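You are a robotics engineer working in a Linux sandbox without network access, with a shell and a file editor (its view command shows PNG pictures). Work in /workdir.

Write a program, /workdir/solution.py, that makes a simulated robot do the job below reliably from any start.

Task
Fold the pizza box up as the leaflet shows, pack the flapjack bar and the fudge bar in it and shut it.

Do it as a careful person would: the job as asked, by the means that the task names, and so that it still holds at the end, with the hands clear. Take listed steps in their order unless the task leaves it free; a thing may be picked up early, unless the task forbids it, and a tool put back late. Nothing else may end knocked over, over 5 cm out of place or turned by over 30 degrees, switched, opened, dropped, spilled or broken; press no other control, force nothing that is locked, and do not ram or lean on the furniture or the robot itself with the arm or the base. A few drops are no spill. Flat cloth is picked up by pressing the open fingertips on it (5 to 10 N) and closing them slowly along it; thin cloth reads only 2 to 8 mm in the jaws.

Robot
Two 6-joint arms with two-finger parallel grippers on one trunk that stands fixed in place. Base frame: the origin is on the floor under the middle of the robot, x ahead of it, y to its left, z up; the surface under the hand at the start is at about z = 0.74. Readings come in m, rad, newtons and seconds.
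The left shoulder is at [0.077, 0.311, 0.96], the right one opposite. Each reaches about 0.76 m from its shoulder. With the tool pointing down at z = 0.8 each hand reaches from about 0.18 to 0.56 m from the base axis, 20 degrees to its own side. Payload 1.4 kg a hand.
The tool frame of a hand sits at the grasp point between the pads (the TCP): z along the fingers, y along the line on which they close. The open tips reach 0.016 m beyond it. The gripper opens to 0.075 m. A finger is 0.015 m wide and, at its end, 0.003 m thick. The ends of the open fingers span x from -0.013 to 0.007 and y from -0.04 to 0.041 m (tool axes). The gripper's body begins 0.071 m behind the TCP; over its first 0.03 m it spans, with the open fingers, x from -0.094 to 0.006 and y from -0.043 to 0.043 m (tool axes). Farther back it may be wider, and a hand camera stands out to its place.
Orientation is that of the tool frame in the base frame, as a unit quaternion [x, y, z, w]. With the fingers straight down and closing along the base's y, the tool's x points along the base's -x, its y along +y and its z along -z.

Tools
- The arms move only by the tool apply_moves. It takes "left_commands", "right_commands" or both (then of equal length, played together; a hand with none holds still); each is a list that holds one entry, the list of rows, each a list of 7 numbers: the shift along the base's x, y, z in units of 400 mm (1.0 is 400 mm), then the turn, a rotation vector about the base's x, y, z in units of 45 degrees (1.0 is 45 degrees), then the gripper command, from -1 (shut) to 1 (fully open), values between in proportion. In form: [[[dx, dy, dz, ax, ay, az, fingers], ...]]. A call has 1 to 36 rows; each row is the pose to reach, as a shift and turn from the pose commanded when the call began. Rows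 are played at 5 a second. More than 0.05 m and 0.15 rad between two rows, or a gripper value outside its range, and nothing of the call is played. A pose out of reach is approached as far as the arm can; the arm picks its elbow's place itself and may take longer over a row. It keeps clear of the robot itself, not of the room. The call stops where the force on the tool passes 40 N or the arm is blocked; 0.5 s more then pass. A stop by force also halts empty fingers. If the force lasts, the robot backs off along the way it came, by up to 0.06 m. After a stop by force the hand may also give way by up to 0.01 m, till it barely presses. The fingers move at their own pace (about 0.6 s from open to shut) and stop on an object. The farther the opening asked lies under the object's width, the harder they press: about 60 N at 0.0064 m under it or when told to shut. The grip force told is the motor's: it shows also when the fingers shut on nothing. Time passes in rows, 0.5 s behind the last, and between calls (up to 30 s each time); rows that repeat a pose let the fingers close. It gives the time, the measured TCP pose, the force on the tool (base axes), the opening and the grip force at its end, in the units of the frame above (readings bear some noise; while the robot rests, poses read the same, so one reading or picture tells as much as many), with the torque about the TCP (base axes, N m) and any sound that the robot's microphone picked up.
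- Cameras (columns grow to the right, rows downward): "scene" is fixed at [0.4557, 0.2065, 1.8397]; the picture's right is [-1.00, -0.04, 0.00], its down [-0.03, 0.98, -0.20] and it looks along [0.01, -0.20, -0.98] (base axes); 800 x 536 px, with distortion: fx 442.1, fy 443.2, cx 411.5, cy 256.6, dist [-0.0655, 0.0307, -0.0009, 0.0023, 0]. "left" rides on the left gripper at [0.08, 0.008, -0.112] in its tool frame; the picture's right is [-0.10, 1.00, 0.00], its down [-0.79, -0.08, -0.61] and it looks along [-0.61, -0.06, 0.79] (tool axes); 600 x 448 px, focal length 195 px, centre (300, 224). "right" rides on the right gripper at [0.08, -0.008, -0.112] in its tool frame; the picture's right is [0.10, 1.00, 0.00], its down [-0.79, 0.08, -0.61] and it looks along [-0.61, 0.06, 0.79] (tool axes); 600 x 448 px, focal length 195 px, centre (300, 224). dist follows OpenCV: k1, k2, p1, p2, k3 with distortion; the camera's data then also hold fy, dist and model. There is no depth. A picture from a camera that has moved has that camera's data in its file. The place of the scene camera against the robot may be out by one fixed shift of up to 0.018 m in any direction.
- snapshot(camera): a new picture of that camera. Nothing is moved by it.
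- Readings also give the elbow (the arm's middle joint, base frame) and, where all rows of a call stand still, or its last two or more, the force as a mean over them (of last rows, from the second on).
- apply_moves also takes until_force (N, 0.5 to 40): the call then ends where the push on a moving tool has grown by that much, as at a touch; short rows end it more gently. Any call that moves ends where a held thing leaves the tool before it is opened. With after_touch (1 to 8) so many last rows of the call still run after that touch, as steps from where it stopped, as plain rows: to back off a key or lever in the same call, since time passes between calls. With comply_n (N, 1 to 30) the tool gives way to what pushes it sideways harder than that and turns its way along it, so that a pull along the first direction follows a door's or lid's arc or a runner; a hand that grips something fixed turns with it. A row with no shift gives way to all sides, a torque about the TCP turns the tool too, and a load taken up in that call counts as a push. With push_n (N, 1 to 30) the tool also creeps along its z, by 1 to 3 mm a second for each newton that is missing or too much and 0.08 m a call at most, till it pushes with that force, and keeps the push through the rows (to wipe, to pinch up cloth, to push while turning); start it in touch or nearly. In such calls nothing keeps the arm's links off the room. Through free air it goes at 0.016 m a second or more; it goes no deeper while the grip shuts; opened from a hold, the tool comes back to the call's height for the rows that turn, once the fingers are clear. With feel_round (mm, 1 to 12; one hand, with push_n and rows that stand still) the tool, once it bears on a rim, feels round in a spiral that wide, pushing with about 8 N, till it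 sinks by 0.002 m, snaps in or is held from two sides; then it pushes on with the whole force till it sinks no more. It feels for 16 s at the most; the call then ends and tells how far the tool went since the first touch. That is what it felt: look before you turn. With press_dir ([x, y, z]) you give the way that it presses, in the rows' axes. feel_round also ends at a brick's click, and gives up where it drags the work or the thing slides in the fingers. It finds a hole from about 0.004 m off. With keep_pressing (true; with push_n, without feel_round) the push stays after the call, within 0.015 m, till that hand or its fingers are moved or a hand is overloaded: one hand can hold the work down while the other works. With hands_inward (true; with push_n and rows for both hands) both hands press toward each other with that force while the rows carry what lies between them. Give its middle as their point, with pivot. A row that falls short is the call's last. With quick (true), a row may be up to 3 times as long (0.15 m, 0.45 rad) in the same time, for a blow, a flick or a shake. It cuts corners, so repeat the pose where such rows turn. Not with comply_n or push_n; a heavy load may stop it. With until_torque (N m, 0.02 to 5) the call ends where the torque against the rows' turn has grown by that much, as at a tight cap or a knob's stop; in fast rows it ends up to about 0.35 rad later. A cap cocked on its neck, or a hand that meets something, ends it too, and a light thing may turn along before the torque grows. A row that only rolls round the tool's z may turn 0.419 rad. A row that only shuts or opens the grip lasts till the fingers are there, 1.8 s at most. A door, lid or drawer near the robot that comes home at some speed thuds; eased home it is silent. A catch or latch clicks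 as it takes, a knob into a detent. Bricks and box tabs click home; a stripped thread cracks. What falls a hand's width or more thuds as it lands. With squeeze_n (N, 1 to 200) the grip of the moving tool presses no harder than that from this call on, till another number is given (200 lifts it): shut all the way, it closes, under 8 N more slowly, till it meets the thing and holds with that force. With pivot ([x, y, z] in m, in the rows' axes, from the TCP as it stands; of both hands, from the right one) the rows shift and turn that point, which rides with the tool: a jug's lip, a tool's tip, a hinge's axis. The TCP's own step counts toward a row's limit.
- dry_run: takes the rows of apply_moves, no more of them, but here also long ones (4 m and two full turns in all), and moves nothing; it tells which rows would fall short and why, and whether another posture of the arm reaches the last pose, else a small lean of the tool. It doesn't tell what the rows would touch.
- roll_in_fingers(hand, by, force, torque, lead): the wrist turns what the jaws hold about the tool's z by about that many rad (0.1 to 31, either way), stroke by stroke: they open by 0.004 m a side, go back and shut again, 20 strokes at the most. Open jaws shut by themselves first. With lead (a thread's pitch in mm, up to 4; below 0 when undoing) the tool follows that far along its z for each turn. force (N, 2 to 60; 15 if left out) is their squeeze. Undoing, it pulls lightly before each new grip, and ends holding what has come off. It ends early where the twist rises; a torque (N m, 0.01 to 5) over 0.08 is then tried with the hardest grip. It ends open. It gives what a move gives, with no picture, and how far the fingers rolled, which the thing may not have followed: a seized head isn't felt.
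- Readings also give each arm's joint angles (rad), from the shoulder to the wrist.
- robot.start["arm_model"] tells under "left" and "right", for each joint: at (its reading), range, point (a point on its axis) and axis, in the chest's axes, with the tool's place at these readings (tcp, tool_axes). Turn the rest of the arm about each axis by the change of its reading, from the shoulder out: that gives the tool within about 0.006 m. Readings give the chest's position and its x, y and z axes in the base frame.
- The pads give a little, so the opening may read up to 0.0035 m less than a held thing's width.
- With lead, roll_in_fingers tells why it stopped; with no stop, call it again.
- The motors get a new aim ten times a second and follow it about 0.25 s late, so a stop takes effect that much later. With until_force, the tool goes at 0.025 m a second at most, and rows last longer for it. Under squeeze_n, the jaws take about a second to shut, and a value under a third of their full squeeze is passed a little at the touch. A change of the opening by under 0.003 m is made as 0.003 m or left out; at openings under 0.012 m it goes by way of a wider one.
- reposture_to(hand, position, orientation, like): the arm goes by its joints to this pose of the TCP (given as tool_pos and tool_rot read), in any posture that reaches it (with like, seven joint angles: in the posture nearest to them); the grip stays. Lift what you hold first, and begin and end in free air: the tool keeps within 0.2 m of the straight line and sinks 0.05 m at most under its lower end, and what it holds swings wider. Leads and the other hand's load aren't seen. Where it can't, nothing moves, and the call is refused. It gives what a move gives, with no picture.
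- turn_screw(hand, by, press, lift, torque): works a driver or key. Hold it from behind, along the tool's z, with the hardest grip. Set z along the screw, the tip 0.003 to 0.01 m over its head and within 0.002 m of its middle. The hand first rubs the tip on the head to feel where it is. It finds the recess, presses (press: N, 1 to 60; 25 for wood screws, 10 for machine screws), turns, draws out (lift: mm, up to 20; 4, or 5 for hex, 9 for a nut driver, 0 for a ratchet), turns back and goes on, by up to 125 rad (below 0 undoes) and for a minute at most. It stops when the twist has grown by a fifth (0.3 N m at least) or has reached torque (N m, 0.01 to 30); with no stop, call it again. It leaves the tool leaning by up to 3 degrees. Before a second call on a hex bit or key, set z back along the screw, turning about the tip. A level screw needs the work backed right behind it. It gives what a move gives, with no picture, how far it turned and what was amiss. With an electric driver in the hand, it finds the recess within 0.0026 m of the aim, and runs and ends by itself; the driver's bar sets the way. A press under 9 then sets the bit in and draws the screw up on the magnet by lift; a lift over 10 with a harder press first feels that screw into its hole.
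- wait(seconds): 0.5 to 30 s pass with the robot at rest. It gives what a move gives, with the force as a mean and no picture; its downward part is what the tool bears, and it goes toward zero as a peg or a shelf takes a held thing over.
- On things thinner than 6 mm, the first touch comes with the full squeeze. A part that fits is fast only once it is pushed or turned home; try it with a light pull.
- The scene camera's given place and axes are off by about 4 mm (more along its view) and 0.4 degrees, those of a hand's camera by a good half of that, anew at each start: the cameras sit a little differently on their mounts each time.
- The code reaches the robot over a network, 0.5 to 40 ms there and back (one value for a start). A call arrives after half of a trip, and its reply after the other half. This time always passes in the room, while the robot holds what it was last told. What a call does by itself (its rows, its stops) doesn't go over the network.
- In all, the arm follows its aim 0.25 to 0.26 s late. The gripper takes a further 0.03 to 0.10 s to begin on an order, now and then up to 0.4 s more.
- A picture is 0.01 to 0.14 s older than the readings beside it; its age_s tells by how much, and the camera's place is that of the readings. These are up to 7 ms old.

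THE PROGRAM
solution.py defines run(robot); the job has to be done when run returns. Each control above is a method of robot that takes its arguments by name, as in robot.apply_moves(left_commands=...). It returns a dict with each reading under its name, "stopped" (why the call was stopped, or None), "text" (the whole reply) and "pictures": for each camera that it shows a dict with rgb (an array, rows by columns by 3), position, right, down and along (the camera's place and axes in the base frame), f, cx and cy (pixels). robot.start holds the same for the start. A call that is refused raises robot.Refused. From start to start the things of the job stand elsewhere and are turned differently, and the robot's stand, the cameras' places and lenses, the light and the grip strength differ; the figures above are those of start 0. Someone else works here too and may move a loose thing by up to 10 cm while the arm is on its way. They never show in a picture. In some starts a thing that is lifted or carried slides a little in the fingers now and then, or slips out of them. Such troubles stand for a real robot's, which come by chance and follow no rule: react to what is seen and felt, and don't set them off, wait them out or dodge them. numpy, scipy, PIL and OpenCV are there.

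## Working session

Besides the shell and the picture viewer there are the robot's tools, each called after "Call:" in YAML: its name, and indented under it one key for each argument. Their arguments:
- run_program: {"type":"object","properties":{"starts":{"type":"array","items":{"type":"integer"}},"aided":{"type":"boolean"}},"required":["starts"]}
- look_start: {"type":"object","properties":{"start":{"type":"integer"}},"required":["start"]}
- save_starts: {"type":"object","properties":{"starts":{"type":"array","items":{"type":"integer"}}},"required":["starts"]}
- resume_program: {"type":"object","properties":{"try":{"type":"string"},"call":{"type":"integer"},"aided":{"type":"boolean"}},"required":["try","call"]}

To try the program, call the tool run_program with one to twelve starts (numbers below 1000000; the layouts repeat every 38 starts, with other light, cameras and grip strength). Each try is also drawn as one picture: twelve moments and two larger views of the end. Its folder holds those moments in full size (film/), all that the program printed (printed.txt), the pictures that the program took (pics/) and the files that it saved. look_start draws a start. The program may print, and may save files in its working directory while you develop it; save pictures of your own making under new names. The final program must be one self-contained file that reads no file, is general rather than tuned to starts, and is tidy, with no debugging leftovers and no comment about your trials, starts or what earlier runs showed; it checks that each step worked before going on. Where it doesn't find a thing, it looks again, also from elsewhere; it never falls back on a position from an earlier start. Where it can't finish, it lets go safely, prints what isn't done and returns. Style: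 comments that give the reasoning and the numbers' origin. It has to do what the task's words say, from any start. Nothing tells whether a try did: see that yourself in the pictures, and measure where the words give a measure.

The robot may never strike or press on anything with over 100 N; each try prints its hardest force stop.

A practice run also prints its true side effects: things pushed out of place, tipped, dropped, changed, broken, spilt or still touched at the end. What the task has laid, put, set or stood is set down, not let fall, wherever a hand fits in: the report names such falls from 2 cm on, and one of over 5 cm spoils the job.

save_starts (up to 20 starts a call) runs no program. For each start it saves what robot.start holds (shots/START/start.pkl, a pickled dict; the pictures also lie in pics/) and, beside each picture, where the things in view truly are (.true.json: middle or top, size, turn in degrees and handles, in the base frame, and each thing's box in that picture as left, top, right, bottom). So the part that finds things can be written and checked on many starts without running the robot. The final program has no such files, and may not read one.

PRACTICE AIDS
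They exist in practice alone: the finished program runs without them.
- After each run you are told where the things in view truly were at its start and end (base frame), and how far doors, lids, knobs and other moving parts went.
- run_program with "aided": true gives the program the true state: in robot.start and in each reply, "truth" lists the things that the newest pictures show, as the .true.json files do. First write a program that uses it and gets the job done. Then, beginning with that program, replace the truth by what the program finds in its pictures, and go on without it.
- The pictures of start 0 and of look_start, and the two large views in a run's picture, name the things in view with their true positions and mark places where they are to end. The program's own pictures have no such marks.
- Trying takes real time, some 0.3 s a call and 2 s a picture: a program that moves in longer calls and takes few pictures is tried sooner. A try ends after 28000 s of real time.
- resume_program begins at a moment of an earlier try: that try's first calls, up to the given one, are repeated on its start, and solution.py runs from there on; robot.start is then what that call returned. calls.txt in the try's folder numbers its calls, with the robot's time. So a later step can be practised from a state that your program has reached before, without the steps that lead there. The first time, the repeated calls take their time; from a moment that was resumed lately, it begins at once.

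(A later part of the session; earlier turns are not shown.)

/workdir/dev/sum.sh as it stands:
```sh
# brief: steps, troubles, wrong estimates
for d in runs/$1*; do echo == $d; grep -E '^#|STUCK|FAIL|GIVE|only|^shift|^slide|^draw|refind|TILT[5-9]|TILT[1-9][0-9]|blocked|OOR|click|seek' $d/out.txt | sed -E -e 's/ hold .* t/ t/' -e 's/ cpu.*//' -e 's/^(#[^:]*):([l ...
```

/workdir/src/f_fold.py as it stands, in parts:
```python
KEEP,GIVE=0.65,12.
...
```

Call:
run_program:
  starts: [26,9]
  aided: true

```text
start 26: the program ran to its end; ended at 924 s after 435 calls; force stops 2, the hardest at 40 N; side effects: none; picture: runs/069_start26/film.png
truly, at the start (base frame, m): pizza box middle [0.404, -0.175, 0.741], turned 175.0 degrees; flapjack bar middle [0.431, 0.183, 0.748], turned 121.0 degrees; pizza box inside top [0.404, -0.176, 0.743], turned 175.0 degrees; fudge bar middle [0.575, 0.191, 0.748], turned 79.0 degrees; pizza box right side middle [0.292, -0.164, 0.741], turned to -0.0 degrees (shut 90.0, open 0.0); pizza box right front ear middle [0.303, -0.047, 0.741], turned to -0.0 degrees (shut 90.0, open 0.0); pizza box right back ear middle [0.281, -0.281, 0.741], turned to 0.0 degrees (shut 90.0, open 0.0); pizza box front wall middle [0.416, -0.057, 0.741], turned to -0.0 degrees (shut 90.0, open 0.0); pizza box wall top middle [0.419, -0.027, 0.741], turned to -0.0 degrees (shut 90.0, open 0.0); pizza box back wall middle [0.393, -0.292, 0.741], turned to -0.0 degrees (shut 90.0, open 0.0); pizza box inner wall middle [0.421, 0.002, 0.741], turned to -0.0 degrees (shut 90.0, open 0.0); pizza box left side middle [0.517, -0.185, 0.741], turned to 0.0 degrees (shut 90.0, open 0.0); pizza box left front ear middle [0.528, -0.068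, 0.741], turned to -0.0 degrees (shut 90.0, open 0.0); pizza box right lid wing middle [0.28, -0.399, 0.741], turned to 0.0 degrees (shut 90.0, open 0.0); pizza box left back ear middle [0.506, -0.302, 0.741], turned to 0.0 degrees (shut 90.0, open 0.0); pizza box lid middle [0.382, -0.405, 0.741], turned to 0.0 degrees (shut 90.0, open 0.0)
truly, at the end (base frame, m): pizza box middle [0.519, 0.009, 0.742], turned 146.0 degrees; flapjack bar middle [0.431, 0.183, 0.748], turned 121.0 degrees; pizza box inside top [0.518, 0.007, 0.743], turned 146.0 degrees; fudge bar middle [0.575, 0.191, 0.748], turned 79.0 degrees; pizza box lid flap middle [0.327, -0.272, 0.742], turned to 0.3 degrees (shut 90.0, open 0.0); pizza box lid middle [0.389, -0.182, 0.741], turned to 0.0 degrees (shut 90.0, open 0.0); pizza box right lid wing middle [0.306, -0.13, 0.756], turned to 42.6 degrees (shut 90.0, open 0.0); pizza box left lid wing middle [0.472, -0.243, 0.742], turned to 0.1 degrees (shut 90.0, open 0.0); pizza box back wall middle [0.452, -0.089, 0.742], turned to -0.0 degrees (shut 90.0, open 0.0); pizza box right front ear middle [0.521, 0.114, 0.768], turned to 89.6 degrees (shut 90.0, open 0.0); pizza box right side middle [0.447, 0.058, 0.768], turned to 89.2 degrees (shut 90.0, open 0.0); pizza box left back ear middle [0.517, -0.096, 0.768], turned to 91.3 degrees (shut 90.0, open 0.0); pizza box right back ear middle [0.422, -0.031, 0.768], turned to 90.6 degrees (shut 90.0, open 0.0)
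truly, parts that move: pizza box right side turns from 90 (shut) to 0 (open) degrees: -0 at the start, -0 to 144.6 on the way, 89.2 at the end; pizza box right front ear turns from 90 (shut) to 0 (open) degrees: -0 at the start, -22.7 to 154.5 on the way, 89.6 at the end; pizza box right back ear turns from 90 (shut) to 0 (open) degrees: 0 at the start, -22.7 to 162.4 on the way, 90.6 at the end; pizza box front wall turns from 90 (shut) to 0 (open) degrees: -0 at the start, -1 to 90.6 on the way, 89.5 at the end; pizza box wall top turns from 90 (shut) to 0 (open) degrees: -0 at the start, -0 to 87.6 on the way, 83 at the end; pizza box back wall turns from 90 (shut) to 0 (open) degrees: -0 at the start, -2.5 to 0.3 on the way, -0 at the end; pizza box inner wall turns from 90 (shut) to 0 (open) degrees: -0 at the start, -0.1 to 124.1 on the way, 96.2 at the end; pizza box left side turns from 90 (shut) to 0 (open) degrees: 0 at the start, 0 to 160.2 on the way, 89.1 at the end
Not done: pinch wing+, and what follows it.

start 9: the program ran to its end; ended at 548 s after 311 calls; force stops 0; side effects: none; picture: runs/069_start9/film.png
truly, at the start (base frame, m): pizza box middle [0.403, -0.129, 0.741], turned 116.0 degrees; flapjack bar middle [0.57, 0.179, 0.748], turned 94.0 degrees; pizza box inside top [0.401, -0.129, 0.743], turned 116.0 degrees; fudge bar middle [0.67, 0.077, 0.748], turned 99.0 degrees; pizza box back wall middle [0.296, -0.181, 0.741], turned to -0.0 degrees (shut 90.0, open 0.0); pizza box left back ear middle [0.347, -0.282, 0.741], turned to 0.0 degrees (shut 90.0, open 0.0); pizza box left side middle [0.453, -0.23, 0.741], turned to 0.0 degrees (shut 90.0, open 0.0); pizza box right back ear middle [0.247, -0.079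, 0.741], turned to 0.0 degrees (shut 90.0, open 0.0); pizza box right side middle [0.352, -0.027, 0.741], turned to 0.0 degrees (shut 90.0, open 0.0); pizza box lid middle [0.195, -0.231, 0.741], turned to 0.0 degrees (shut 90.0, open 0.0); pizza box left lid wing middle [0.238, -0.325, 0.741], turned to 0.0 degrees (shut 90.0, open 0.0); pizza box front wall middle [0.509, -0.076, 0.741], turned to -0.0 degrees (shut 90.0, open 0.0); pizza box right lid wing middle [0.147, -0.14, 0.741], turned to 0.0 degrees (shut 90.0, open 0.0); pizza box left front ear middle [0.558, -0.178, 0.741], turned to -0.0 degrees (shut 90.0, open 0.0); pizza box wall top middle [0.535, -0.063, 0.741], turned to -0.0 degrees (shut 90.0, open 0.0); pizza box right front ear middle [0.458, 0.025, 0.741], turned to -0.0 degrees (shut 90.0, open 0.0)
truly, at the end (base frame, m): pizza box middle [0.442, -0.104, 0.742], turned 116.0 degrees; flapjack bar middle [0.57, 0.179, 0.748], turned 94.0 degrees; pizza box inside top [0.44, -0.105, 0.743], turned 116.0 degrees; fudge bar middle [0.67, 0.077, 0.748], turned 99.0 degrees; pizza box left lid wing middle [0.277, -0.301, 0.742], turned to 0.1 degrees (shut 90.0, open 0.0); pizza box left back ear middle [0.374, -0.231, 0.768], turned to 4.5 degrees (shut 90.0, open 0.0); pizza box lid middle [0.235, -0.207, 0.741], turned to 0.1 degrees (shut 90.0, open 0.0); pizza box lid flap middle [0.138, -0.255, 0.742], turned to 0.2 degrees (shut 90.0, open 0.0); pizza box back wall middle [0.336, -0.157, 0.742], turned to -0.1 degrees (shut 90.0, open 0.0); pizza box left side middle [0.48, -0.18, 0.768], turned to 92.4 degrees (shut 90.0, open 0.0); pizza box right back ear middle [0.336, -0.087, 0.773], turned to 91.9 degrees (shut 90.0, open 0.0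); pizza box right lid wing middle [0.186, -0.117, 0.742], turned to 0.1 degrees (shut 90.0, open 0.0); pizza box right side middle [0.401, -0.022, 0.768], turned to 78.9 degrees (shut 90.0, open 0.0)
truly, parts that move: pizza box back wall turns from 90 (shut) to 0 (open) degrees: -0 at the start, -9.9 to 0.4 on the way, -0.1 at the end; pizza box left back ear turns from 90 (shut) to 0 (open) degrees: 0 at the start, -76 to 20.8 on the way, 4.5 at the end; pizza box left side turns from 90 (shut) to 0 (open) degrees: 0 at the start, 0 to 160.3 on the way, 92.4 at the end; pizza box right back ear turns from 90 (shut) to 0 (open) degrees: 0 at the start, -76.3 to 161.7 on the way, 91.9 at the end; pizza box right side turns from 90 (shut) to 0 (open) degrees: 0 at the start, 0 to 160.4 on the way, 78.9 at the end; pizza box lid turns from 90 (shut) to 0 (open) degrees: 0 at the start, -0.5 to 7.7 on the way, 0.1 at the end; pizza box left lid wing turns from 90 (shut) to 0 (open) degrees: 0 at the start, 0 to 0.1 on the way, 0.1 at the end; pizza box front wall turns from 90 (shut) to 0 (open) degrees: -0 at the start, -0 to 2.3 on the way, 0.4 at the end
Not done: turn fear-, and what follows it.
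```

```bash
cd /workdir; sh dev/sum.sh 069
```

```text
== runs/069_start26
#pinch side- 13:r,-1,-2,0 t32; v10r FAIL 0.52/168 side-=76 fear-=-1 B393,-173,87 ERR side-:65~18;STUCK the box is not as expected;refind 0.80 392,-176,87 {};pinch side+ only -3;shift 394,-175,86 -> 440,-110,75 4:s,r,-1,-5,-30,4 side- 1;#pinch side+ 7:r,1,52,-31 t125;#crease side+ 14:l,-1,40,-1,-12 t173;#crease side- 14:r,-1,-38,0,4 t203;#turn bear+ 12:r,-5,1,-70,23,1 t236;#turn bear- 11:r,38,5,-72,26,0 t260;#turn fear+ 13:l,7,-19,99,24,0 t300;#turn fear- 9:l,45,-2,67,29,0 t336;pinch inner only -7;shift 447,-116,75 -> 425,-125,90 4:s,l,-1,0,-7,0 side+ 1;#pinch inner 1:r,1,3,-20 t394;#true side+ 14:r,1,-4,1,-12 t425;#true side- 14:r,-1,-42,0,0 t448;roll the front only -9;shift 428,-138,89 -> 395,-125,82 4:s,r,-1,-1,-6,0 side- 1;roll the front only 4;#roll the front 4:l,1,-39,-12,-33 t517; !! ['heard: click, click'];STUCK no clear way for the right arm;#roll the front 4:l,1,-24,-8,-40 t589;STUCK no clear way for the right arm;#roll the front 4:l,1,-29,-10,-40 t654;STUCK no clear way for the right arm;#roll the front 4:l,1,-25,-9,-40 t721; !! ['right OOR: row 4 would meet the other arm; short by 0.018 m and 0.052 rad)']; !! ['right OOR: row 1 would meet the other arm; short by 0.047 m and 0.14 rad)']; !! ['right OOR: row 1 would meet the other arm; short by 0.035 m and 0.14 rad)']; !! ['right OOR: row 1 would meet the other arm; short by 0.029 m and 0.105 rad)']; !! ['right OOR: row 1 would meet the other arm; short by 0.024 m and 0.087 rad)']; !! ['right OOR: row 1 would meet the other arm; short by 0.038 m and 0.122 rad)']; !! ['right OOR: row 1 would meet the other arm; short by 0.025 m and 0.105 rad)']; !! ['right OOR: row 1 would meet the other arm; short by 0.034 m and 0.14 rad)']; !! ['right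 OOR: row 1 would meet the other arm; short by 0.031 m and 0.122 rad)']; !! ['right OOR: row 1 would meet the other arm; short by 0.027 m and 0.105 rad)']; !! ['right OOR: row 1 would meet the other arm; short by 0.024 m and 0.087 rad)']; !! ['right OOR: row 1 would meet the other arm; short by 0.02 m and 0.087 rad)']; !! ['right OOR: row 1 would meet the other arm; short by 0.035 m and 0.14 rad)']; !! ['right OOR: row 1 would meet the other arm; short by 0.027 m and 0.105 rad)']; !! ['right OOR: row 1 would meet the other arm; short by 0.027 m and 0.105 rad)']; !! ['right OOR: row 1 would meet the other arm; short by 0.037 m and 0.14 rad)']; !! ['right OOR: row 1 would meet the other arm; short by 0.033 m and 0.122 rad)']; !! ['right OOR: row 1 would meet the other arm; short by 0.029 m and 0.105 rad)']; !! ['right OOR: row 1 would meet the other arm; short by 0.026 m and 0.087 rad)']; !! ['right OOR: row 1 would meet the other arm; short by 0.023 m and 0.07 rad)']; !! ['right OOR: row 1 would meet the other arm; short by 0.039 m and 0.122 rad)']; !! ['right OOR: row 1 would meet the other arm; short by 0.032 m and 0.105 rad)']; !! ['right OOR: row 1 would meet the other arm; short by 0.027 m and 0.087 rad)']; !! ['right OOR: row 1 would meet the other arm; short by 0.027 m and 0.087 rad)']; !! ['right OOR: row 1 would meet the other arm; short by 0.02 m and 0.07 rad)']; !! ['right OOR: row 3 would meet the other arm; short by 0.004 m and 0.017 rad)']; !! ['right OOR: row 1 would meet the other arm; short by 0.033 m and 0.105 rad)']; !! ['right OOR: row 1 would meet the other arm; short by 0.032 m and 0.105 rad)']; !! ['right OOR: row 1 would meet the other arm; short by 0.037 m and 0.122 rad)']; !! ['right OOR: row 1 would meet the other arm; short by 0.028 m and 0.087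 rad)']; !! ['right OOR: row 1 would meet the other arm; short by 0.044 m and 0.105 rad)']; !! row 2 (left hand): the arm was blocked (arm near th ;pinch wing+ only -15;shift 427,-97,83 -> 515,10,52 4:s,l,-1,1,-5,0 side+ 1;#pinch wing+ 13:r,1,-246,0 t848; v76r FAIL 0.51/232 wing+=43 ERR B-2,0,-3 wing+:61~19;STUCK the box is not as expected;refind 0.93 520,8,56 {};GIVE UP pinch wing+;
Not done: pinch wing+, and what follows it.
== runs/069_start9
#pinch side- 13:r,-1,1,0 t32;#pinch side+ 13:r,1,2,0 t74;#crease side+ 15:l,1,-44,0,-12 t115;#crease side- 13:r,-1,-37,-1,-11 t149; v20r FAIL 0.55/184 ERR side+:83~1;STUCK the box is not as expected;refind 0.81 404,-132,26 {};#crease side+ 13:r,1,10,1,-12 t189;#crease side- 13:r,-1,-37,0,-12 t224; !! ['left OOR: row 6 would meet the other arm; short by 0.023 m and 0.035 rad)']; !! ['left OOR: row 1 would meet the other arm; short by 0.045 m and 0.07 rad)']; !! ['left OOR: row 1 would meet the other arm; short by 0.033 m and 0.052 rad)']; !! ['left OOR: row 1 would meet the other arm; short by 0.044 m and 0.07 rad)']; !! ['left OOR: row 1 would meet the other arm; short by 0.037 m and 0.052 rad)']; !! ['left OOR: row 1 would meet the other arm; short by 0.045 m and 0.07 rad)']; !! ['left OOR: row 1 would meet the other arm; short by 0.04 m and 0.052 rad)']; !! ['left OOR: row 1 would meet the other arm; short by 0.044 m and 0.07 rad)']; !! ['left OOR: row 1 would meet the other arm; short by 0.04 m and 0.052 rad)']; !! ['left OOR: row 1 would meet the other arm; short by 0.045 m and 0.07 rad)']; !! ['left OOR: row 1 would meet the other arm; short by 0.041 m and 0.07 rad)']; !! ['left OOR: row 1 would meet the other arm; short by 0.045 m and 0.07 rad)']; !! ['left OOR: row 1 would meet the other arm; short by 0.042 m and 0.07 rad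)'];#turn bear+ 9:l,6,3,-14,18,0 t272; !! ['left OOR: row 15 would meet the other arm; short by 0.006 m and 0.017 rad)']; !! ['left OOR: row 1 would meet the other arm; short by 0.016 m and 0.035 rad)']; !! ['left OOR: row 1 would meet the other arm; short by 0.026 m and 0.052 rad)']; !! ['left OOR: row 1 would meet the other arm; short by 0.035 m and 0.07 rad)']; !! ['left OOR: row 1 would meet the other arm; short by 0.043 m and 0.087 rad)']; !! ['left OOR: row 1 would meet the other arm; short by 0.025 m and 0.052 rad)']; !! ['left OOR: row 1 would meet the other arm; short by 0.029 m and 0.07 rad)']; !! ['left OOR: row 1 would meet the other arm; short by 0.031 m and 0.087 rad)']; !! ['left OOR: row 1 would meet the other arm; short by 0.034 m and 0.087 rad)']; !! ['left OOR: row 1 would meet the other arm; short by 0.037 m and 0.105 rad)']; !! ['left OOR: row 1 would meet the other arm; short by 0.038 m and 0.105 rad)']; !! ['left OOR: row 2 would meet the other arm; short by 0.01 m and 0.035 rad)']; !! ['left OOR: row 1 would meet the other arm; short by 0.004 m and 0.017 rad)']; !! ['left OOR: row 1 would meet the other arm; short by 0.009 m and 0.035 rad)']; !! ['left OOR: row 1 would meet the other arm; short by 0.016 m and 0.052 rad)']; !! ['left OOR: row 1 would meet the other arm; short by 0.027 m and 0.087 rad)']; !! ['left OOR: row 1 would meet the other arm; short by 0.025 m and 0.07 rad)']; !! ['left OOR: row 1 would meet the other arm; short by 0.035 m and 0.105 rad)']; !! ['left OOR: row 1 would meet the other arm; short by 0.043 m and 0.122 rad)']; !! ['left OOR: row 1 would meet the other arm; short by 0.025 m and 0.07 rad)']; !! ['left OOR: row 1 would meet the other arm; short by 0.029 m and 0.07 rad)']; !! ['left OOR: row 1 would meet the other arm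; short by 0.034 m and 0.07 rad)']; !! ['left OOR: row 1 would meet the other arm; short by 0.04 m and 0.07 rad)'];STUCK no clear way for the left arm; !! ['left OOR: row 1 would meet the other arm; short by 0.007 m and 0.035 rad)']; !! ['left OOR: row 1 would meet the other arm; short by 0.027 m and 0.052 rad)']; !! ['left OOR: row 1 would meet the other arm; short by 0.039 m and 0.052 rad)']; !! ['left OOR: row 1 would meet the other arm; short by 0.026 m and 0.017 rad)']; !! ['left OOR: row 1 would meet the other arm; short by 0.032 m and 0.017 rad)']; !! ['left OOR: row 1 would meet the other arm; short by 0.036 m and 0.017 rad)'];#turn bear+ 9:l,11,-10,-29,29,0 t333; !! ['left OOR: row 9 would meet the other arm; short by 0.013 m and 0.0 rad)']; !! ['left OOR: row 1 would meet the other arm; short by 0.034 m and 0.0 rad)']; !! ['left OOR: row 1 would meet the other arm; short by 0.027 m and 0.0 rad)']; !! ['left OOR: row 1 would meet the other arm; short by 0.038 m and 0.0 rad)']; !! ['left OOR: row 1 would meet the other arm; short by 0.048 m and 0.0 rad)']; !! ['left OOR: row 1 would meet the other arm; short by 0.039 m and 0.0 rad)']; !! ['left OOR: row 1 would meet the other arm; short by 0.045 m and 0.0 rad)']; !! ['left OOR: row 1 would meet the other arm; short by 0.04 m and 0.0 rad)']; !! ['left OOR: row 1 would meet the other arm; short by 0.043 m and 0.0 rad)']; !! ['left OOR: row 1 would meet the other arm; short by 0.039 m and 0.0 rad)'];STUCK the box has moved;#turn bear+ 9:l,9,-1,-21,21,0 t355; !! ['left OOR: row 11 would meet the other arm; short by 0.012 m and 0.052 rad)']; !! ['left OOR: row 1 would meet the other arm; short by 0.022 m and 0.105 rad)']; !! ['left OOR: row 1 would meet the other arm; short by 0.016 m and 0.07 rad)']; !! ['left OOR: row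 1 would meet the other arm; short by 0.021 m and 0.105 rad)']; !! ['left OOR: row 2 would meet the other arm; short by 0.014 m and 0.07 rad)']; !! ['left OOR: row 1 would meet the other arm; short by 0.02 m and 0.105 rad)']; !! ['left OOR: row 1 would meet the other arm; short by 0.013 m and 0.07 rad)']; !! ['left OOR: row 1 would meet the other arm; short by 0.017 m and 0.105 rad)']; !! ['left OOR: row 1 would meet the other arm; short by 0.021 m and 0.122 rad)']; !! ['left OOR: row 1 would meet the other arm; short by 0.015 m and 0.105 rad)']; !! ['left OOR: row 1 would meet the other arm; short by 0.017 m and 0.122 rad)']; !! ['left OOR: row 1 would meet the other arm; short by 0.019 m and 0.14 rad)']; !! ['left OOR: row 1 would meet the other arm; short by 0.015 m and 0.105 rad)']; !! ['left OOR: row 1 would meet the other arm; short by 0.01 m and 0.07 rad)']; !! ['left OOR: row 1 would meet the other arm; short by 0.02 m and 0.122 rad)']; !! ['left OOR: row 1 would meet the other arm; short by 0.015 m and 0.087 rad)']; !! ['left OOR: row 1 would meet the other arm; short by 0.019 m and 0.122 rad)']; !! ['left OOR: row 1 would meet the other arm; short by 0.016 m and 0.105 rad)']; !! ['left OOR: row 1 would meet the other arm; short by 0.019 m and 0.122 rad)']; !! ['left OOR: row 1 would meet the other arm; short by 0.022 m and 0.14 rad)']; !! ['left OOR: row 1 would meet the other arm; short by 0.019 m and 0.122 rad)']; !! ['left OOR: row 1 would meet the other arm; short by 0.019 m and 0.122 rad)']; !! ['left OOR: row 1 would meet the other arm; short by 0.019 m and 0.122 rad)']; !! ['left OOR: row 1 would meet the other arm; short by 0.019 m and 0.122 rad)']; !! ['left OOR: row 1 would meet the other arm; short by 0.019 m and 0.14 rad)']; !! ['left OOR: row 1 would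 meet the other arm; short by 0.014 m and 0.122 rad)']; !! ['left OOR: row 1 would meet the other arm; short by 0.012 m and 0.105 rad)']; !! ['left OOR: row 1 would meet the other arm; short by 0.015 m and 0.14 rad)']; !! ['left OOR: row 1 would meet the other arm; short by 0.01 m and 0.105 rad)']; !! ['left OOR: row 1 would meet the other arm; short by 0.007 m and 0.087 rad)']; !! ['left OOR: row 1 would meet the other arm; short by 0.012 m and 0.122 rad)']; !! ['left OOR: row 1 would meet the other arm; short by 0.015 m and 0.07 rad)']; !! ['left OOR: row 1 would meet the other arm; short by 0.027 m and 0.07 rad)']; !! ['left OOR: row 1 would meet the other arm; short by 0.039 m and 0.07 rad)']; !! ['left OOR: row 1 would meet the other arm; short by 0.025 m and 0.035 rad)']; !! ['left OOR: row 1 would meet the other arm; short by 0.032 m and 0.035 rad)'];STUCK no clear way for the left arm; !! ['left OOR: row 2 would meet the other arm; short by 0.023 m and 0.052 rad)']; !! ['left OOR: row 1 would meet the other arm; short by 0.036 m and 0.052 rad)']; !! ['left OOR: row 1 would meet the other arm; short by 0.024 m and 0.017 rad)']; !! ['left OOR: row 1 would meet the other arm; short by 0.03 m and 0.017 rad)'];#turn bear- 9:r,3,-7,76,30,0 t407;#turn fear+ 11:l,14,-5,51,30,0 t462;#turn fear- 8:r,18,4,42,25,0 t491; v50r FAIL 0.23/87 ERR bear-:88~4;STUCK the box is not as expected; !! ['left OOR: row 4 would meet the other arm; short by 0.004 m and 0.0 rad)']; !! ['left OOR: row 1 would meet the other arm; short by 0.02 m and 0.0 rad)']; !! ['left OOR: row 1 would meet the other arm; short by 0.037 m and 0.0 rad)']; !! ['left OOR: row 1 would meet the other arm; short by 0.027 m and 0.0 rad)']; !! ['left OOR: row 2 would meet the other arm; short by 0.005 m and 0.0 rad)'];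 !! ['left OOR: row 1 would meet the other arm; short by 0.017 m and 0.0 rad)']; !! ['left OOR: row 1 would meet the other arm; short by 0.029 m and 0.0 rad)']; !! ['left OOR: row 1 would meet the other arm; short by 0.041 m and 0.0 rad)']; !! ['left OOR: row 1 would meet the other arm; short by 0.027 m and 0.0 rad)']; !! ['left OOR: row 1 would meet the other arm; short by 0.033 m and 0.0 rad)'];refind 0.88 440,-104,27 {};GIVE UP turn fear-;
Not done: turn fear-, and what follows it.
```

```bash
cd /workdir; cat > dev/sum.sh <<'EOF'
# brief: steps, troubles, wrong estimates
for d in runs/$1*; do echo == $d; grep -E '^#|STUCK|FAIL|GIVE|only|^shift|^slide|^draw|refind|TILT[5-9]|TILT[1-9][0-9]|blocked|OOR|click|seek' $d/out.txt | sed -E -e 's/ hold .* t/ t/' -e 's/ cpu.*//' -e 's/^(#[^:]*):([lr]),[^ ]*/\1\2/' -e "s/.*(left|right) OOR.*(other arm|body|posture|joint [0-9]).*/OOR \1 \2/" -e 's/^(shift .* -> [^ ]*) .*/\1/' -e 's/.*heard: (.*).\]/\1/' | uniq -c | sed -E 's/^ *1 //; s/^ *([0-9]+) /\1x /' | cut -c1-${2:-80} | tr '\n' ';' | sed 's/  */ /g'; echo; tail -1 $d/printed.txt; done
EOF
cat > dev/sh.sh <<'EOF'
# sh dev/sh.sh RUNDIR-PREFIX FROM TO : the log of steps FROM..TO, refusals folded
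awk -v a=$2 -v b=$3 '/^@/{n=substr($1,2)+0} n>=a&&n<=b' runs/$1/out.txt | awk '/OOR/{k++; if(k>1) next} !/OOR/{if(k>1) print "   (" k " OOR)"; k=0} {print}' | sed -e "s/(row [0-9]*: the arm //" -e 's/ | $//' | cut -c1-${4:-150}
EOF
sh dev/sh.sh 069_start9 1 6
```

```text
@1 32.0
#pinch side- 13:r,-1,1,0  t32 cpu4
  v6r  0.84/206  
    catch r 0,-111,0 e 0,-2,2 F 3,-4,24 w58/15
    d6 50,43,57 r 2,-85,0 e 1,-5,4 F 3,-4,23 w49/15 | side-=47
  v7r  0.66/139 side-=22 
    d18 70,36,58 r 0,-70,1 e -1,-1,4 F 2,-3,20 w49/5 | side-=67
  v8r  0.75/250 side-=32 
    d23 145,46,16 r -3,-68,0 e -4,-4,4 F 1,-4,20 w8/3 | side-=137 fear-=-4 bear-=-4
  v9r  0.62/220 side-=76 fear-=-1 bear-=-1 ERR side-:82~1
@2 74.2
#pinch side+ 13:r,1,2,0  t74 cpu6
  v10r  0.77/202  
    catch r -2,109,-1 e -5,-1,0 F 4,3,23 w58/16 | B399,-124,27
    d6 50,44,56 r 0,86,-1 e -2,5,3 F 3,2,24 w49/14 | side+=48
  v11r  0.77/180 side+=22 ERR side+:17~3
    d17 70,38,58 r 0,73,-2 e -1,4,1 F 3,2,19 w45/4 | side+=65 B401,-131,26
  v12r  0.67/263 side+=34 
    d22 145,46,15 r -1,71,-1 e -3,6,3 F 2,4,19 w7/2 | side+=137 fear+=-4 bear+=-4
  v13r  0.84/230 side+=77 fear+=-1 bear+=-1 
@3 115.2
#crease side+ 15:l,1,-44,0,-12 hold -75,-43,0,12,8,-2 t115 cpu9
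  v14r  0.88/319  
    hold r -81,-42,4 e -6,0,1 F -4,1,24 w0/40
  v15l  0.73/316  
    at130 l -44,69,34 e 0,5,1 F -2,8,3 w34/0 | side+=121
    held l -42,87,-1 e 1,37,-25 F 0,8,19 w34/2 | side+=87
  v16l  0.56/213 side+=77 ERR B-1,9,1 side+:85~1 fear+:-16~8
  v17l  0.75/191  ERR side+:85~1 fear+:-16~8
  v18l  0.86/172  ERR side+:84~1
@4 148.9
#crease side- 13:r,-1,-37,-1,-11 hold -72,8,0,26,4,-63 t149 cpu11
  v19l  0.58/149  ERR side+:83~1
    hold l -75,13,-2 e -3,5,-4 F -2,5,22 w0/41
  v20r FAIL 0.55/184  ERR side+:83~1
STUCK the box is not as expected
refind 0.81 404,-132,26 {}
  v21r  0.81/339  
  v22r  0.91/329  
@5 188.8
#crease side+ 13:r,1,10,1,-12 hold -75,-2,0,21,25,-25 t189 cpu15
  v23l  0.86/296  
    hold l -80,1,-1 e -7,3,-4 F -2,1,20 w0/40
  v24r  0.84/229  
    at130 r 10,63,32 e 0,-1,-1 F 3,4,0 w34/1 | side+=124
    held r 8,48,13 e -1,-8,-11 F 2,5,18 w34/1 | side+=160 fear+=-76 bear+=-76
  v25r  0.91/222 side+=92 fear+=-40 bear+=-40 ERR bear+:-20~14
  v26r  0.62/136  
  v27r  0.75/170  
@6 223.9
#crease side- 13:r,-1,-37,0,-12 hold -75,24,0,14,24,-63 t224 cpu18
   !!  ['left OOR: row 6 would meet the other arm; short by 0.023 m and 0.035 rad)']
   (13 OOR)
  v28l  0.91/276  
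    hold l -78,28,-1 e -3,4,-3 F -2,-1,20 w0/40
  v29r  0.62/212  
    at130 r -38,-64,32 e -1,0,-1 F -1,-3,2 w34/1 | side-=125
    held r -38,-49,15 e -2,8,-10 F 2,-7,18 w34/1 | side-=160 fear-=-76 bear-=-76
  v30r  0.60/182 side-=92 fear-=-40 bear-=-40 ERR fear-:-27~8
  v31r  0.77/173  ERR fear-:-34~1
  v32r  0.75/231  ERR fear-:-34~1
```

```bash
cd /workdir; sh dev/sh.sh 069_start9 7 14; sh dev/sh.sh 069_start26 14 16 | sed -n 1,36p
```

```text
@7 271.6
#turn bear+ 9:l,6,3,-14,18,0 hold 46,-41,0,6,11,15 t272 cpu23
  v33r  0.57/144  ERR fear-:-34~1
    hold r 40,-41,2 e -7,0,-1 F -3,1,19 w0/36
  v34l  0.81/263  ERR fear-:-34~1
   !!  ['left OOR: row 15 would meet the other arm; short by 0.006 m and 0.017 rad)']
   (12 OOR)
    swept l -48,59,20 e 3,-2,6 F 0,-3,1 w0/37 | side+=83 bear+=153
    held l -51,63,10 e 5,3,-1 F 0,6,0 w0/37 | bear+=158
   !!  ['left OOR: row 1 would meet the other arm; short by 0.004 m and 0.017 rad)']
   (11 OOR)
  v35l  0.85/236 bear+=129 ERR fear-:-34~2 bear+:0~5
STUCK no clear way for the left arm
   !!  ['left OOR: row 1 would meet the other arm; short by 0.007 m and 0.035 rad)']
   (6 OOR)
@8 332.9
#turn bear+ 9:l,11,-10,-29,29,0 hold 125,-35,0,13,3,-53 t333 cpu27
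   !!  ['left OOR: row 9 would meet the other arm; short by 0.013 m and 0.0 rad)']
   (10 OOR)
  v36r  0.80/157 fear+=-38 bear+=92 B412,-109,25 ERR bear+:0~5
STUCK the box has moved
@9 354.8
#turn bear+ 9:l,9,-1,-21,21,0 hold 65,-50,0,10,7,16 t355 cpu30
  v37r  0.80/176  ERR bear+:0~5
    hold r 58,-49,1 e -7,1,-2 F -6,0,19 w0/41
  v38l  0.84/206  ERR bear+:-1~1
   !!  ['left OOR: row 11 would meet the other arm; short by 0.012 m and 0.052 rad)']
   (13 OOR)
    swept l -103,58,45 e -52,-11,10 F -1,2,0 w0/38
   !!  ['left OOR: row 1 would meet the other arm; short by 0.01 m and 0.07 rad)']
   (11 OOR)
    held l -103,55,29 e -63,-13,12 F 0,1,0 w0/38
   !!  ['left OOR: row 1 would meet the other arm; short by 0.019 m and 0.14 rad)']
   (12 OOR)
  v39l  0.83/190  
STUCK no clear way for the left arm
   !!  ['left OOR: row 2 would meet the other arm; short by 0.023 m and 0.052 rad)']
   (4 OOR)
@10 407.3
#turn bear- 9:r,3,-7,76,30,0 hold 102,40,0,20,-9,7 t407 cpu33
  v40l  0.69/247 B426,-106,23 ERR bear+:98~10
    hold l 100,45,-2 e 0,7,-5 F 1,1,21 w0/41
  v41r  0.63/159  ERR bear+:98~10
    swept r -112,-82,41 e -61,-18,15 F -7,0,5 w0/41 | front=2 back=-9 lid=7 side+=85 side-=117 bear-=20 B442,-110,30 TILT2
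    held r -110,-83,40 e -70,-22,18 F -12,-3,5 w0/40 | TILT2
  v42r  0.74/229 back=-2 lid=1 side-=92 bear-=5 ERR bear+:98~10 bear-:85~7
  v43r  0.57/219  ERR bear-:90~6
  v44r  0.75/235  ERR bear-:89~5
  v45r  0.66/277  ERR bear-:91~6
@11 461.6
#turn fear+ 11:l,14,-5,51,30,0 hold -47,3,0,4,-7,-46 t462 cpu38
  v46r  0.56/269 front=1 ERR bear-:86~5
    hold r -53,4,3 e -5,1,0 F -1,0,19 w0/38 | back=0 lid=-0
  v47l  0.89/167  ERR bear-:86~5
    swept l 61,57,27 e 1,1,-3 F 6,-9,-1 w0/41 | side+=84 fear+=150
    held l 58,55,31 e -1,2,-2 F -1,4,0 w0/41 | side+=80 fear+=142
  v48l  0.86/159 fear+=80 ERR bear-:86~5
@12 491.4
#turn fear- 8:r,18,4,42,25,0 hold -125,14,0,14,-3,-100 t491 cpu41
  v49l  0.77/195  ERR bear-:88~4
    hold l -128,19,-1 e -3,6,-4 F 0,2,22 w0/41
  v50r FAIL 0.23/87  ERR bear-:88~4
STUCK the box is not as expected
   !!  ['left OOR: row 4 would meet the other arm; short by 0.004 m and 0.0 rad)']
   (10 OOR)
refind 0.88 440,-104,27 {}
  v51r  0.64/297 B442,-104,27 ERR bear-:87~1
  v52r  0.75/309  ERR bear-:87~1
GIVE UP turn fear-
@14 474.3
roll the front only -9
  places 16 best 2
shift 428,-138,89 -> 395,-125,82 4:s,r,-1,-1,-6,0 side- 1
  v53r  0.71/185  
    grasp r -1,-84,34 e 0,3,-4 F 0,3,1 w3/15 | side-=89
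    there r -1,-54,33 e -1,1,-4 F 1,-5,3 w3/13 | B394,-122,83
  v54r  0.79/240  
@15 516.9
roll the front only 4
  places 16 best 8
#roll the front 4:l,1,-39,-12,-33 hold -22,50,0,19,7,-1 t517 cpu86
  v55r  0.80/305  
    hold r -27,55,-1 e -6,8,-3 F -2,4,21 w0/39
  v56l  0.81/200  
    80 l 161,-36,52 e 5,3,-7 F 3,2,-2 w0/41 | front=13 top=16 inner=45
    115 l 117,-36,81 e 0,3,1 F 3,0,1 w19/0 | front=48 top=17 inner=47 side-=84 fear-=81
    148 l 74,-36,82 e -3,2,4 F 3,4,2 w60/0 | front=78 inner=48 fear+=88 fear-=88
    180 l 58,-39,55 e -1,0,-5 F 2,3,4 w57/1 | front=88 top=21 inner=80 fear+=89 fear-=89
    205 l 59,-40,40 e 1,-2,-5 F 0,0,4 w38/0 | inner=104
    down l 89,-39,31 e -4,0,11 F 1,0,11 w25/13 | top=28 inner=117 side-=85
    hard l 94,-42,31 e 1,-3,14 F -4,-3,3 w9/38 | front=91 top=53 inner=124 side+=87 side-=87
    eased l 89,-44,2 e 0,-5,-9 F -2,-1,6 w10/9 | top=57 inner=122
press 1 86,13,52,40,30,-100
  v57r  0.76/200 top=59 inner=120 ERR top:83~2 inner:98~2 side+:93~1
    15 r 85,14,52 e -1,1,-3 F -6,4,17 w2/0 | back=-2 TILT1
   !!  ['heard: click, click']
    30 r 82,16,42 e -4,3,-12 F -5,6,26 w1/0 | top=82 inner=98 side+=89 side-=89 TILT1
STUCK no clear way for the right arm
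@16 588.9
#roll the front 4:l,1,-24,-8,-40 hold -34,-6,0,22,0,-32 t589 cpu91
  v58r  0.73/288 top=81 back=-0 
    hold r -40,0,-2 e -7,7,-4 F 0,3,24 w0/41
  v59l  0.65/186  ERR front:84~1 side+:96~1 side-:83~1
    down l 94,-9,2 e 0,12,-17 F 8,10,2 w23/2
    hard l 97,-13,3 e 4,10,-14 F -3,-3,-2 w8/53 | inner=100
```

```bash
cd /workdir && ls && wc -c src/* dev/dbg.py && ls runs | tail -8
```

```text
dev
pics
runs
shots
solution.py
src
start0
view
  4041 src/a_base.py
  3035 src/b_box.py
  8972 src/c_see.py
  5933 src/c_tour.py
  4873 src/d_est.py
  4154 src/d_room.py
 10168 src/e_move.py
  5873 src/e_watch.py
 22758 src/f_fold.py
  6299 src/g_place.py
  7747 src/h_lid.py
  7389 src/i_bars.py
  4711 src/j_job.py
  5988 dev/dbg.py
101941 total
067_start1
067_start16
067_start26
067_start33
067_start9
068_start0
069_start26
069_start9
```

```bash
cd /workdir && cat src/a_base.py src/b_box.py
```

```text
import copy
import re
from collections import Counter, namedtuple

import numpy as np
import cv2
from scipy.spatial.distance import cdist
from scipy.spatial.transform import Rotation

X, Y, Z = np.eye(3)
TABLE = 740.0


def turn(vec):
    """Rotation matrix of a rotation vector in radians."""
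    return cv2.Rodrigues(np.array(vec, float))[0]


def rot(axis, degrees):
    return turn(np.asarray(axis, float) * np.radians(degrees))


def rotvec(R):
    return Rotation.from_matrix(R).as_rotvec()


def unit(v):
    return np.asarray(v, float) / (np.linalg.norm(v) + 1e-12)


def cross(a, b):
    return np.array([a[1] * b[2] - a[2] * b[1], a[2] * b[0] - a[0] * b[2], a[0] * b[1] - a[1] * b[0]])


def heading(degrees):
    return np.array([np.cos(np.radians(degrees)), np.sin(np.radians(degrees)), 0.0])


def azimuth(v):
    return np.degrees(np.arctan2(v[1], v[0]))


def wrap(degrees):
    return (degrees + 180) % 360 - 180


def ramp(x, a, b):
    t = np.clip((x - a) / (b - a), 0, 1)
    return t * t * (3 - 2 * t)


# ---------------------------------------------------------------- the arms
# Link lengths and joint ranges are those of robot.start["arm_model"].
HANDS = ('left', 'right')
SIDE = {'left': 1, 'right': -1}
UPPER, FORE, FORE_BEND, WRIST = 264.0, 252.3, 0.2401, 73.7
TOOL = np.array([44.0, 0.0, 166.6])
Q_LOW = np.array([-2.58, -1.536, 0.40, -1.536, 0.035, -2.059])
Q_HIGH = np.array([2.58, 2.059, 3.054, 1.536, 3.107, 2.059])
TIP = np.array([4.0, 0.0, 16.0])
OPEN = 75.0


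def shoulder(hand):
    return np.array([60.0, 300.0 * SIDE[hand], 960.0])


def forward(hand, q):
    """TCP, tool axes, and a point on and the axis of each joint."""
    s = -SIDE[hand]
    out = np.array([np.cos(s * q[0]), np.sin(s * q[0]), 0.0])
    side = np.array([-out[1], out[0], 0.0])

    def link(a):
        return np.sin(a) * out + np.cos(a) * Z

    p0 = shoulder(hand)
    p1 = p0 + 20 * out
    p2 = p1 + UPPER * link(q[1])
    p3 = p2 + FORE * link(q[1] + q[2] - FORE_BEND)
    a = q[1] + q[2] + q[3]
    p4 = p3 + WRIST * link(a)
    x0 = link(a + np.pi / 2)
    b, c = s * (q[4] - np.pi / 2), s * q[5]
    z = np.cos(b) * link(a) - np.sin(b) * side
    y0 = np.cos(b) * side + np.sin(b) * link(a)
    R = np.array([np.cos(c) * x0 + np.sin(c) * y0, np.cos(c) * y0 - np.sin(c) * x0, z]).T
    return p4 + R @ TOOL, R, np.array([p0, p1, p2, p3, p4, p4]), np.array([s * Z, side, side, side, s * x0, s * z])


def inverse(hand, p, R):
    """Joint angles for a TCP pose, elbow up; out of reach, the elbow comes out straight."""
    s = -SIDE[hand]
    w = p - R @ TOOL - shoulder(hand)
    az = np.arctan2(w[1], w[0])
    out = np.array([np.cos(az), np.sin(az), 0.0])
    z = R[:, 2]
    b = np.arcsin(np.clip(z[1] * out[0] - z[0] * out[1], -1, 1))
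    a = np.arctan2(z @ out, z[2]) % (2 * np.pi)
    r, h = np.hypot(w[0], w[1]) - 20 - WRIST * np.sin(a), w[2] - WRIST * np.cos(a)
    e = np.arccos(np.clip((r * r + h * h - UPPER ** 2 - FORE ** 2) / (2 * UPPER * FORE), -1, 1))
    q1 = np.arctan2(r, h) - np.arctan2(FORE * np.sin(e), UPPER + FORE * np.cos(e))
    x0 = np.cos(a) * out - np.sin(a) * Z
    c = np.arctan2(R[:, 0] @ cross(z, x0), R[:, 0] @ x0)
    return np.array([s * az, q1, e + FORE_BEND, a - q1 - e - FORE_BEND, np.pi / 2 - s * b, s * c])


def joint_margin(q):
    return float(np.minimum(q - Q_LOW, Q_HIGH - q).min())


def weight_torque(points, axes, R):
    """Torque (N m) of the links' weight on joints 2 to 5, from rough link masses."""
    torque = np.zeros(6)
    for kg, at, n in ((1.3, (points[1] + points[2]) / 2, 2), (1.0, (points[2] + points[3]) / 2, 3),
                      (0.45, points[4], 4), (0.9, points[4] + 70 * R[:, 2], 5)):
        d = at - points[:n]
        torque[:n] -= 9.81e-3 * kg * (axes[:n, 0] * d[:, 1] - axes[:n, 1] * d[:, 0])
    return torque[1:5]


def pointing(az, tilt=0.0, roll=0.0):
    """Tool axes: fingers leaning `tilt` degrees from straight down toward azimuth `az`, then rolled."""
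    return rot(Z, az) @ rot(Y, -tilt) @ np.diag([-1.0, 1.0, -1.0]) @ rot(Z, -roll)
THICK=2.6
def mirror(poly): return [(u,-v) for u,v in poly][::-1]
def sym(half): return half+mirror(half)
_side=[(88.2,86.6),(88.2,139.6),(-88.2,139.6),(-88.2,86.6)]
_ear=[(88.2,89.5),(148.2,89.5),(148.2,127),(129.5,137),(88.2,137)]
_bear=[(-u,v) for u,v in _ear][::-1]
_wing=[(-150,82),(-153,93),(-163,105),(-180,119),(-199,127.3),(-294,127.3),(-309,82)]
# name: parent, point on hinge, direction away from parent, outline
PANELS={
 'base':(None,(0,0),(1,0),sym([(91.6,86.6),(-91.6,86.6)])),
 'front':('base',(91.6,0),(1,0),sym([(144.6,87),(91.6,87)])),
 'top':('front',(144.6,0),(1,0),sym([(151.5,83.5),(144.6,83.5)])),
 'inner':('top',(151.5,0),(1,0),sym([(203.8,81),(151.5,83.5)])),
 'back':('base',(-91.6,0),(-1,0),sym([(-91.6,87),(-144.6,87)])),
 'lid':('back',(-144.6,0),(-1,0),sym([(-144.6,82),(-317.6,82)])),
 'flap':('lid',(-317.6,0),(-1,0),sym([(-317.6,77),(-362.5,64.5)])),
}
for _n,_f,_s in(('+',list,1),('-',mirror,-1)):
    PANELS['side'+_n]=('base',(0,86.6*_s),(0,_s),_f(_side))
    PANELS['fear'+_n]=('side'+_n,(88.2,0),(1,0),_f(_ear))
    PANELS['bear'+_n]=('side'+_n,(-88.2,0),(-1,0),_f(_bear))
    PANELS['wing'+_n]=('lid',(0,82*_s),(0,_s),_f(_wing))
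NAMES=list(PANELS); HINGES=NAMES[1:]
def frames(ang):
    "pose of each panel in box frame (mm); flat coordinates have z=0 in the card's middle"
    F={'base':(np.eye(3),np.array([0,0,THICK/2]))}
    for n in HINGES:
        par,p,d,_=PANELS[n]; a=np.radians(ang.get(n,0)); c,s=np.cos(a),np.sin(a)
        d=np.array([*d,0.]); z=np.array([0,0,1.]); p=np.array([*p,0.])
        R=np.eye(3)+(c-1)*(np.outer(d,d)+np.outer(z,z))+s*(np.outer(z,d)-np.outer(d,z))
        Rp,tp=F[par]; F[n]=(Rp@R,tp+Rp@(p-R@p))
    return F
def _samples(step=5.):
    out=[]
    for i,n in enumerate(NAMES):
        P=np.array(PANELS[n][3],float)
        for a,b in zip(P,np.roll(P,-1,0)):
            L=np.linalg.norm(b-a); t=(b-a)/L; k=max(1,int(L/step))
            for s in (np.arange(k)+0.5)/k: out.append([i,*(a+(b-a)*s),t[0],t[1]])
    return np.array(out)
SAMP=_samples()
POLY=[np.array(PANELS[n][3],float) for n in NAMES]
def cam_of(pic):
    return np.array(pic['position'],float),_ortho(np.c_[pic['right'],pic['down'],pic['along']])
def _ortho(R):
    U,_,V=np.linalg.svd(R); return U@V
def pix(pic,d):
    z=np.maximum(d[...,2],1e-6); x=d[...,0]/z; y=d[...,1]/z
    if 'dist' in pic:
        k1,k2,p1,p2,k3=pic['dist']; r2=np.minimum(x*x+y*y,2); k=1+k1*r2+k2*r2*r2+k3*r2**3
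        x,y=x*k+2*p1*x*y+p2*(r2+2*x*x),y*k+p1*(r2+2*y*y)+2*p2*x*y
    return np.stack([pic['f']*x+pic['cx']-0.5,pic.get('fy',pic['f'])*y+pic['cy']-0.5],-1)
def hits(F,o,D):
    "ray parameter at which rays o+t*D meet each panel (inf: miss)"
    out=np.full((len(NAMES),len(D)),np.inf)
    for i,n in enumerate(NAMES):
        R,t=F[n]; ol=(o-t)@R; Dl=D@R; s=-ol[2]/np.where(abs(Dl[:,2])<1e-9,1e-9,Dl[:,2])
        q=ol[:2]+s[:,None]*Dl[:,:2]; P=POLY[i]; E=np.roll(P,-1,0)-P
        ins=((q[:,None,1]-P[:,1])*E[:,0]-(q[:,None,0]-P[:,0])*E[:,1]>=0).all(1)&(s>0)
        out[i,ins]=s[ins]
    return out
```

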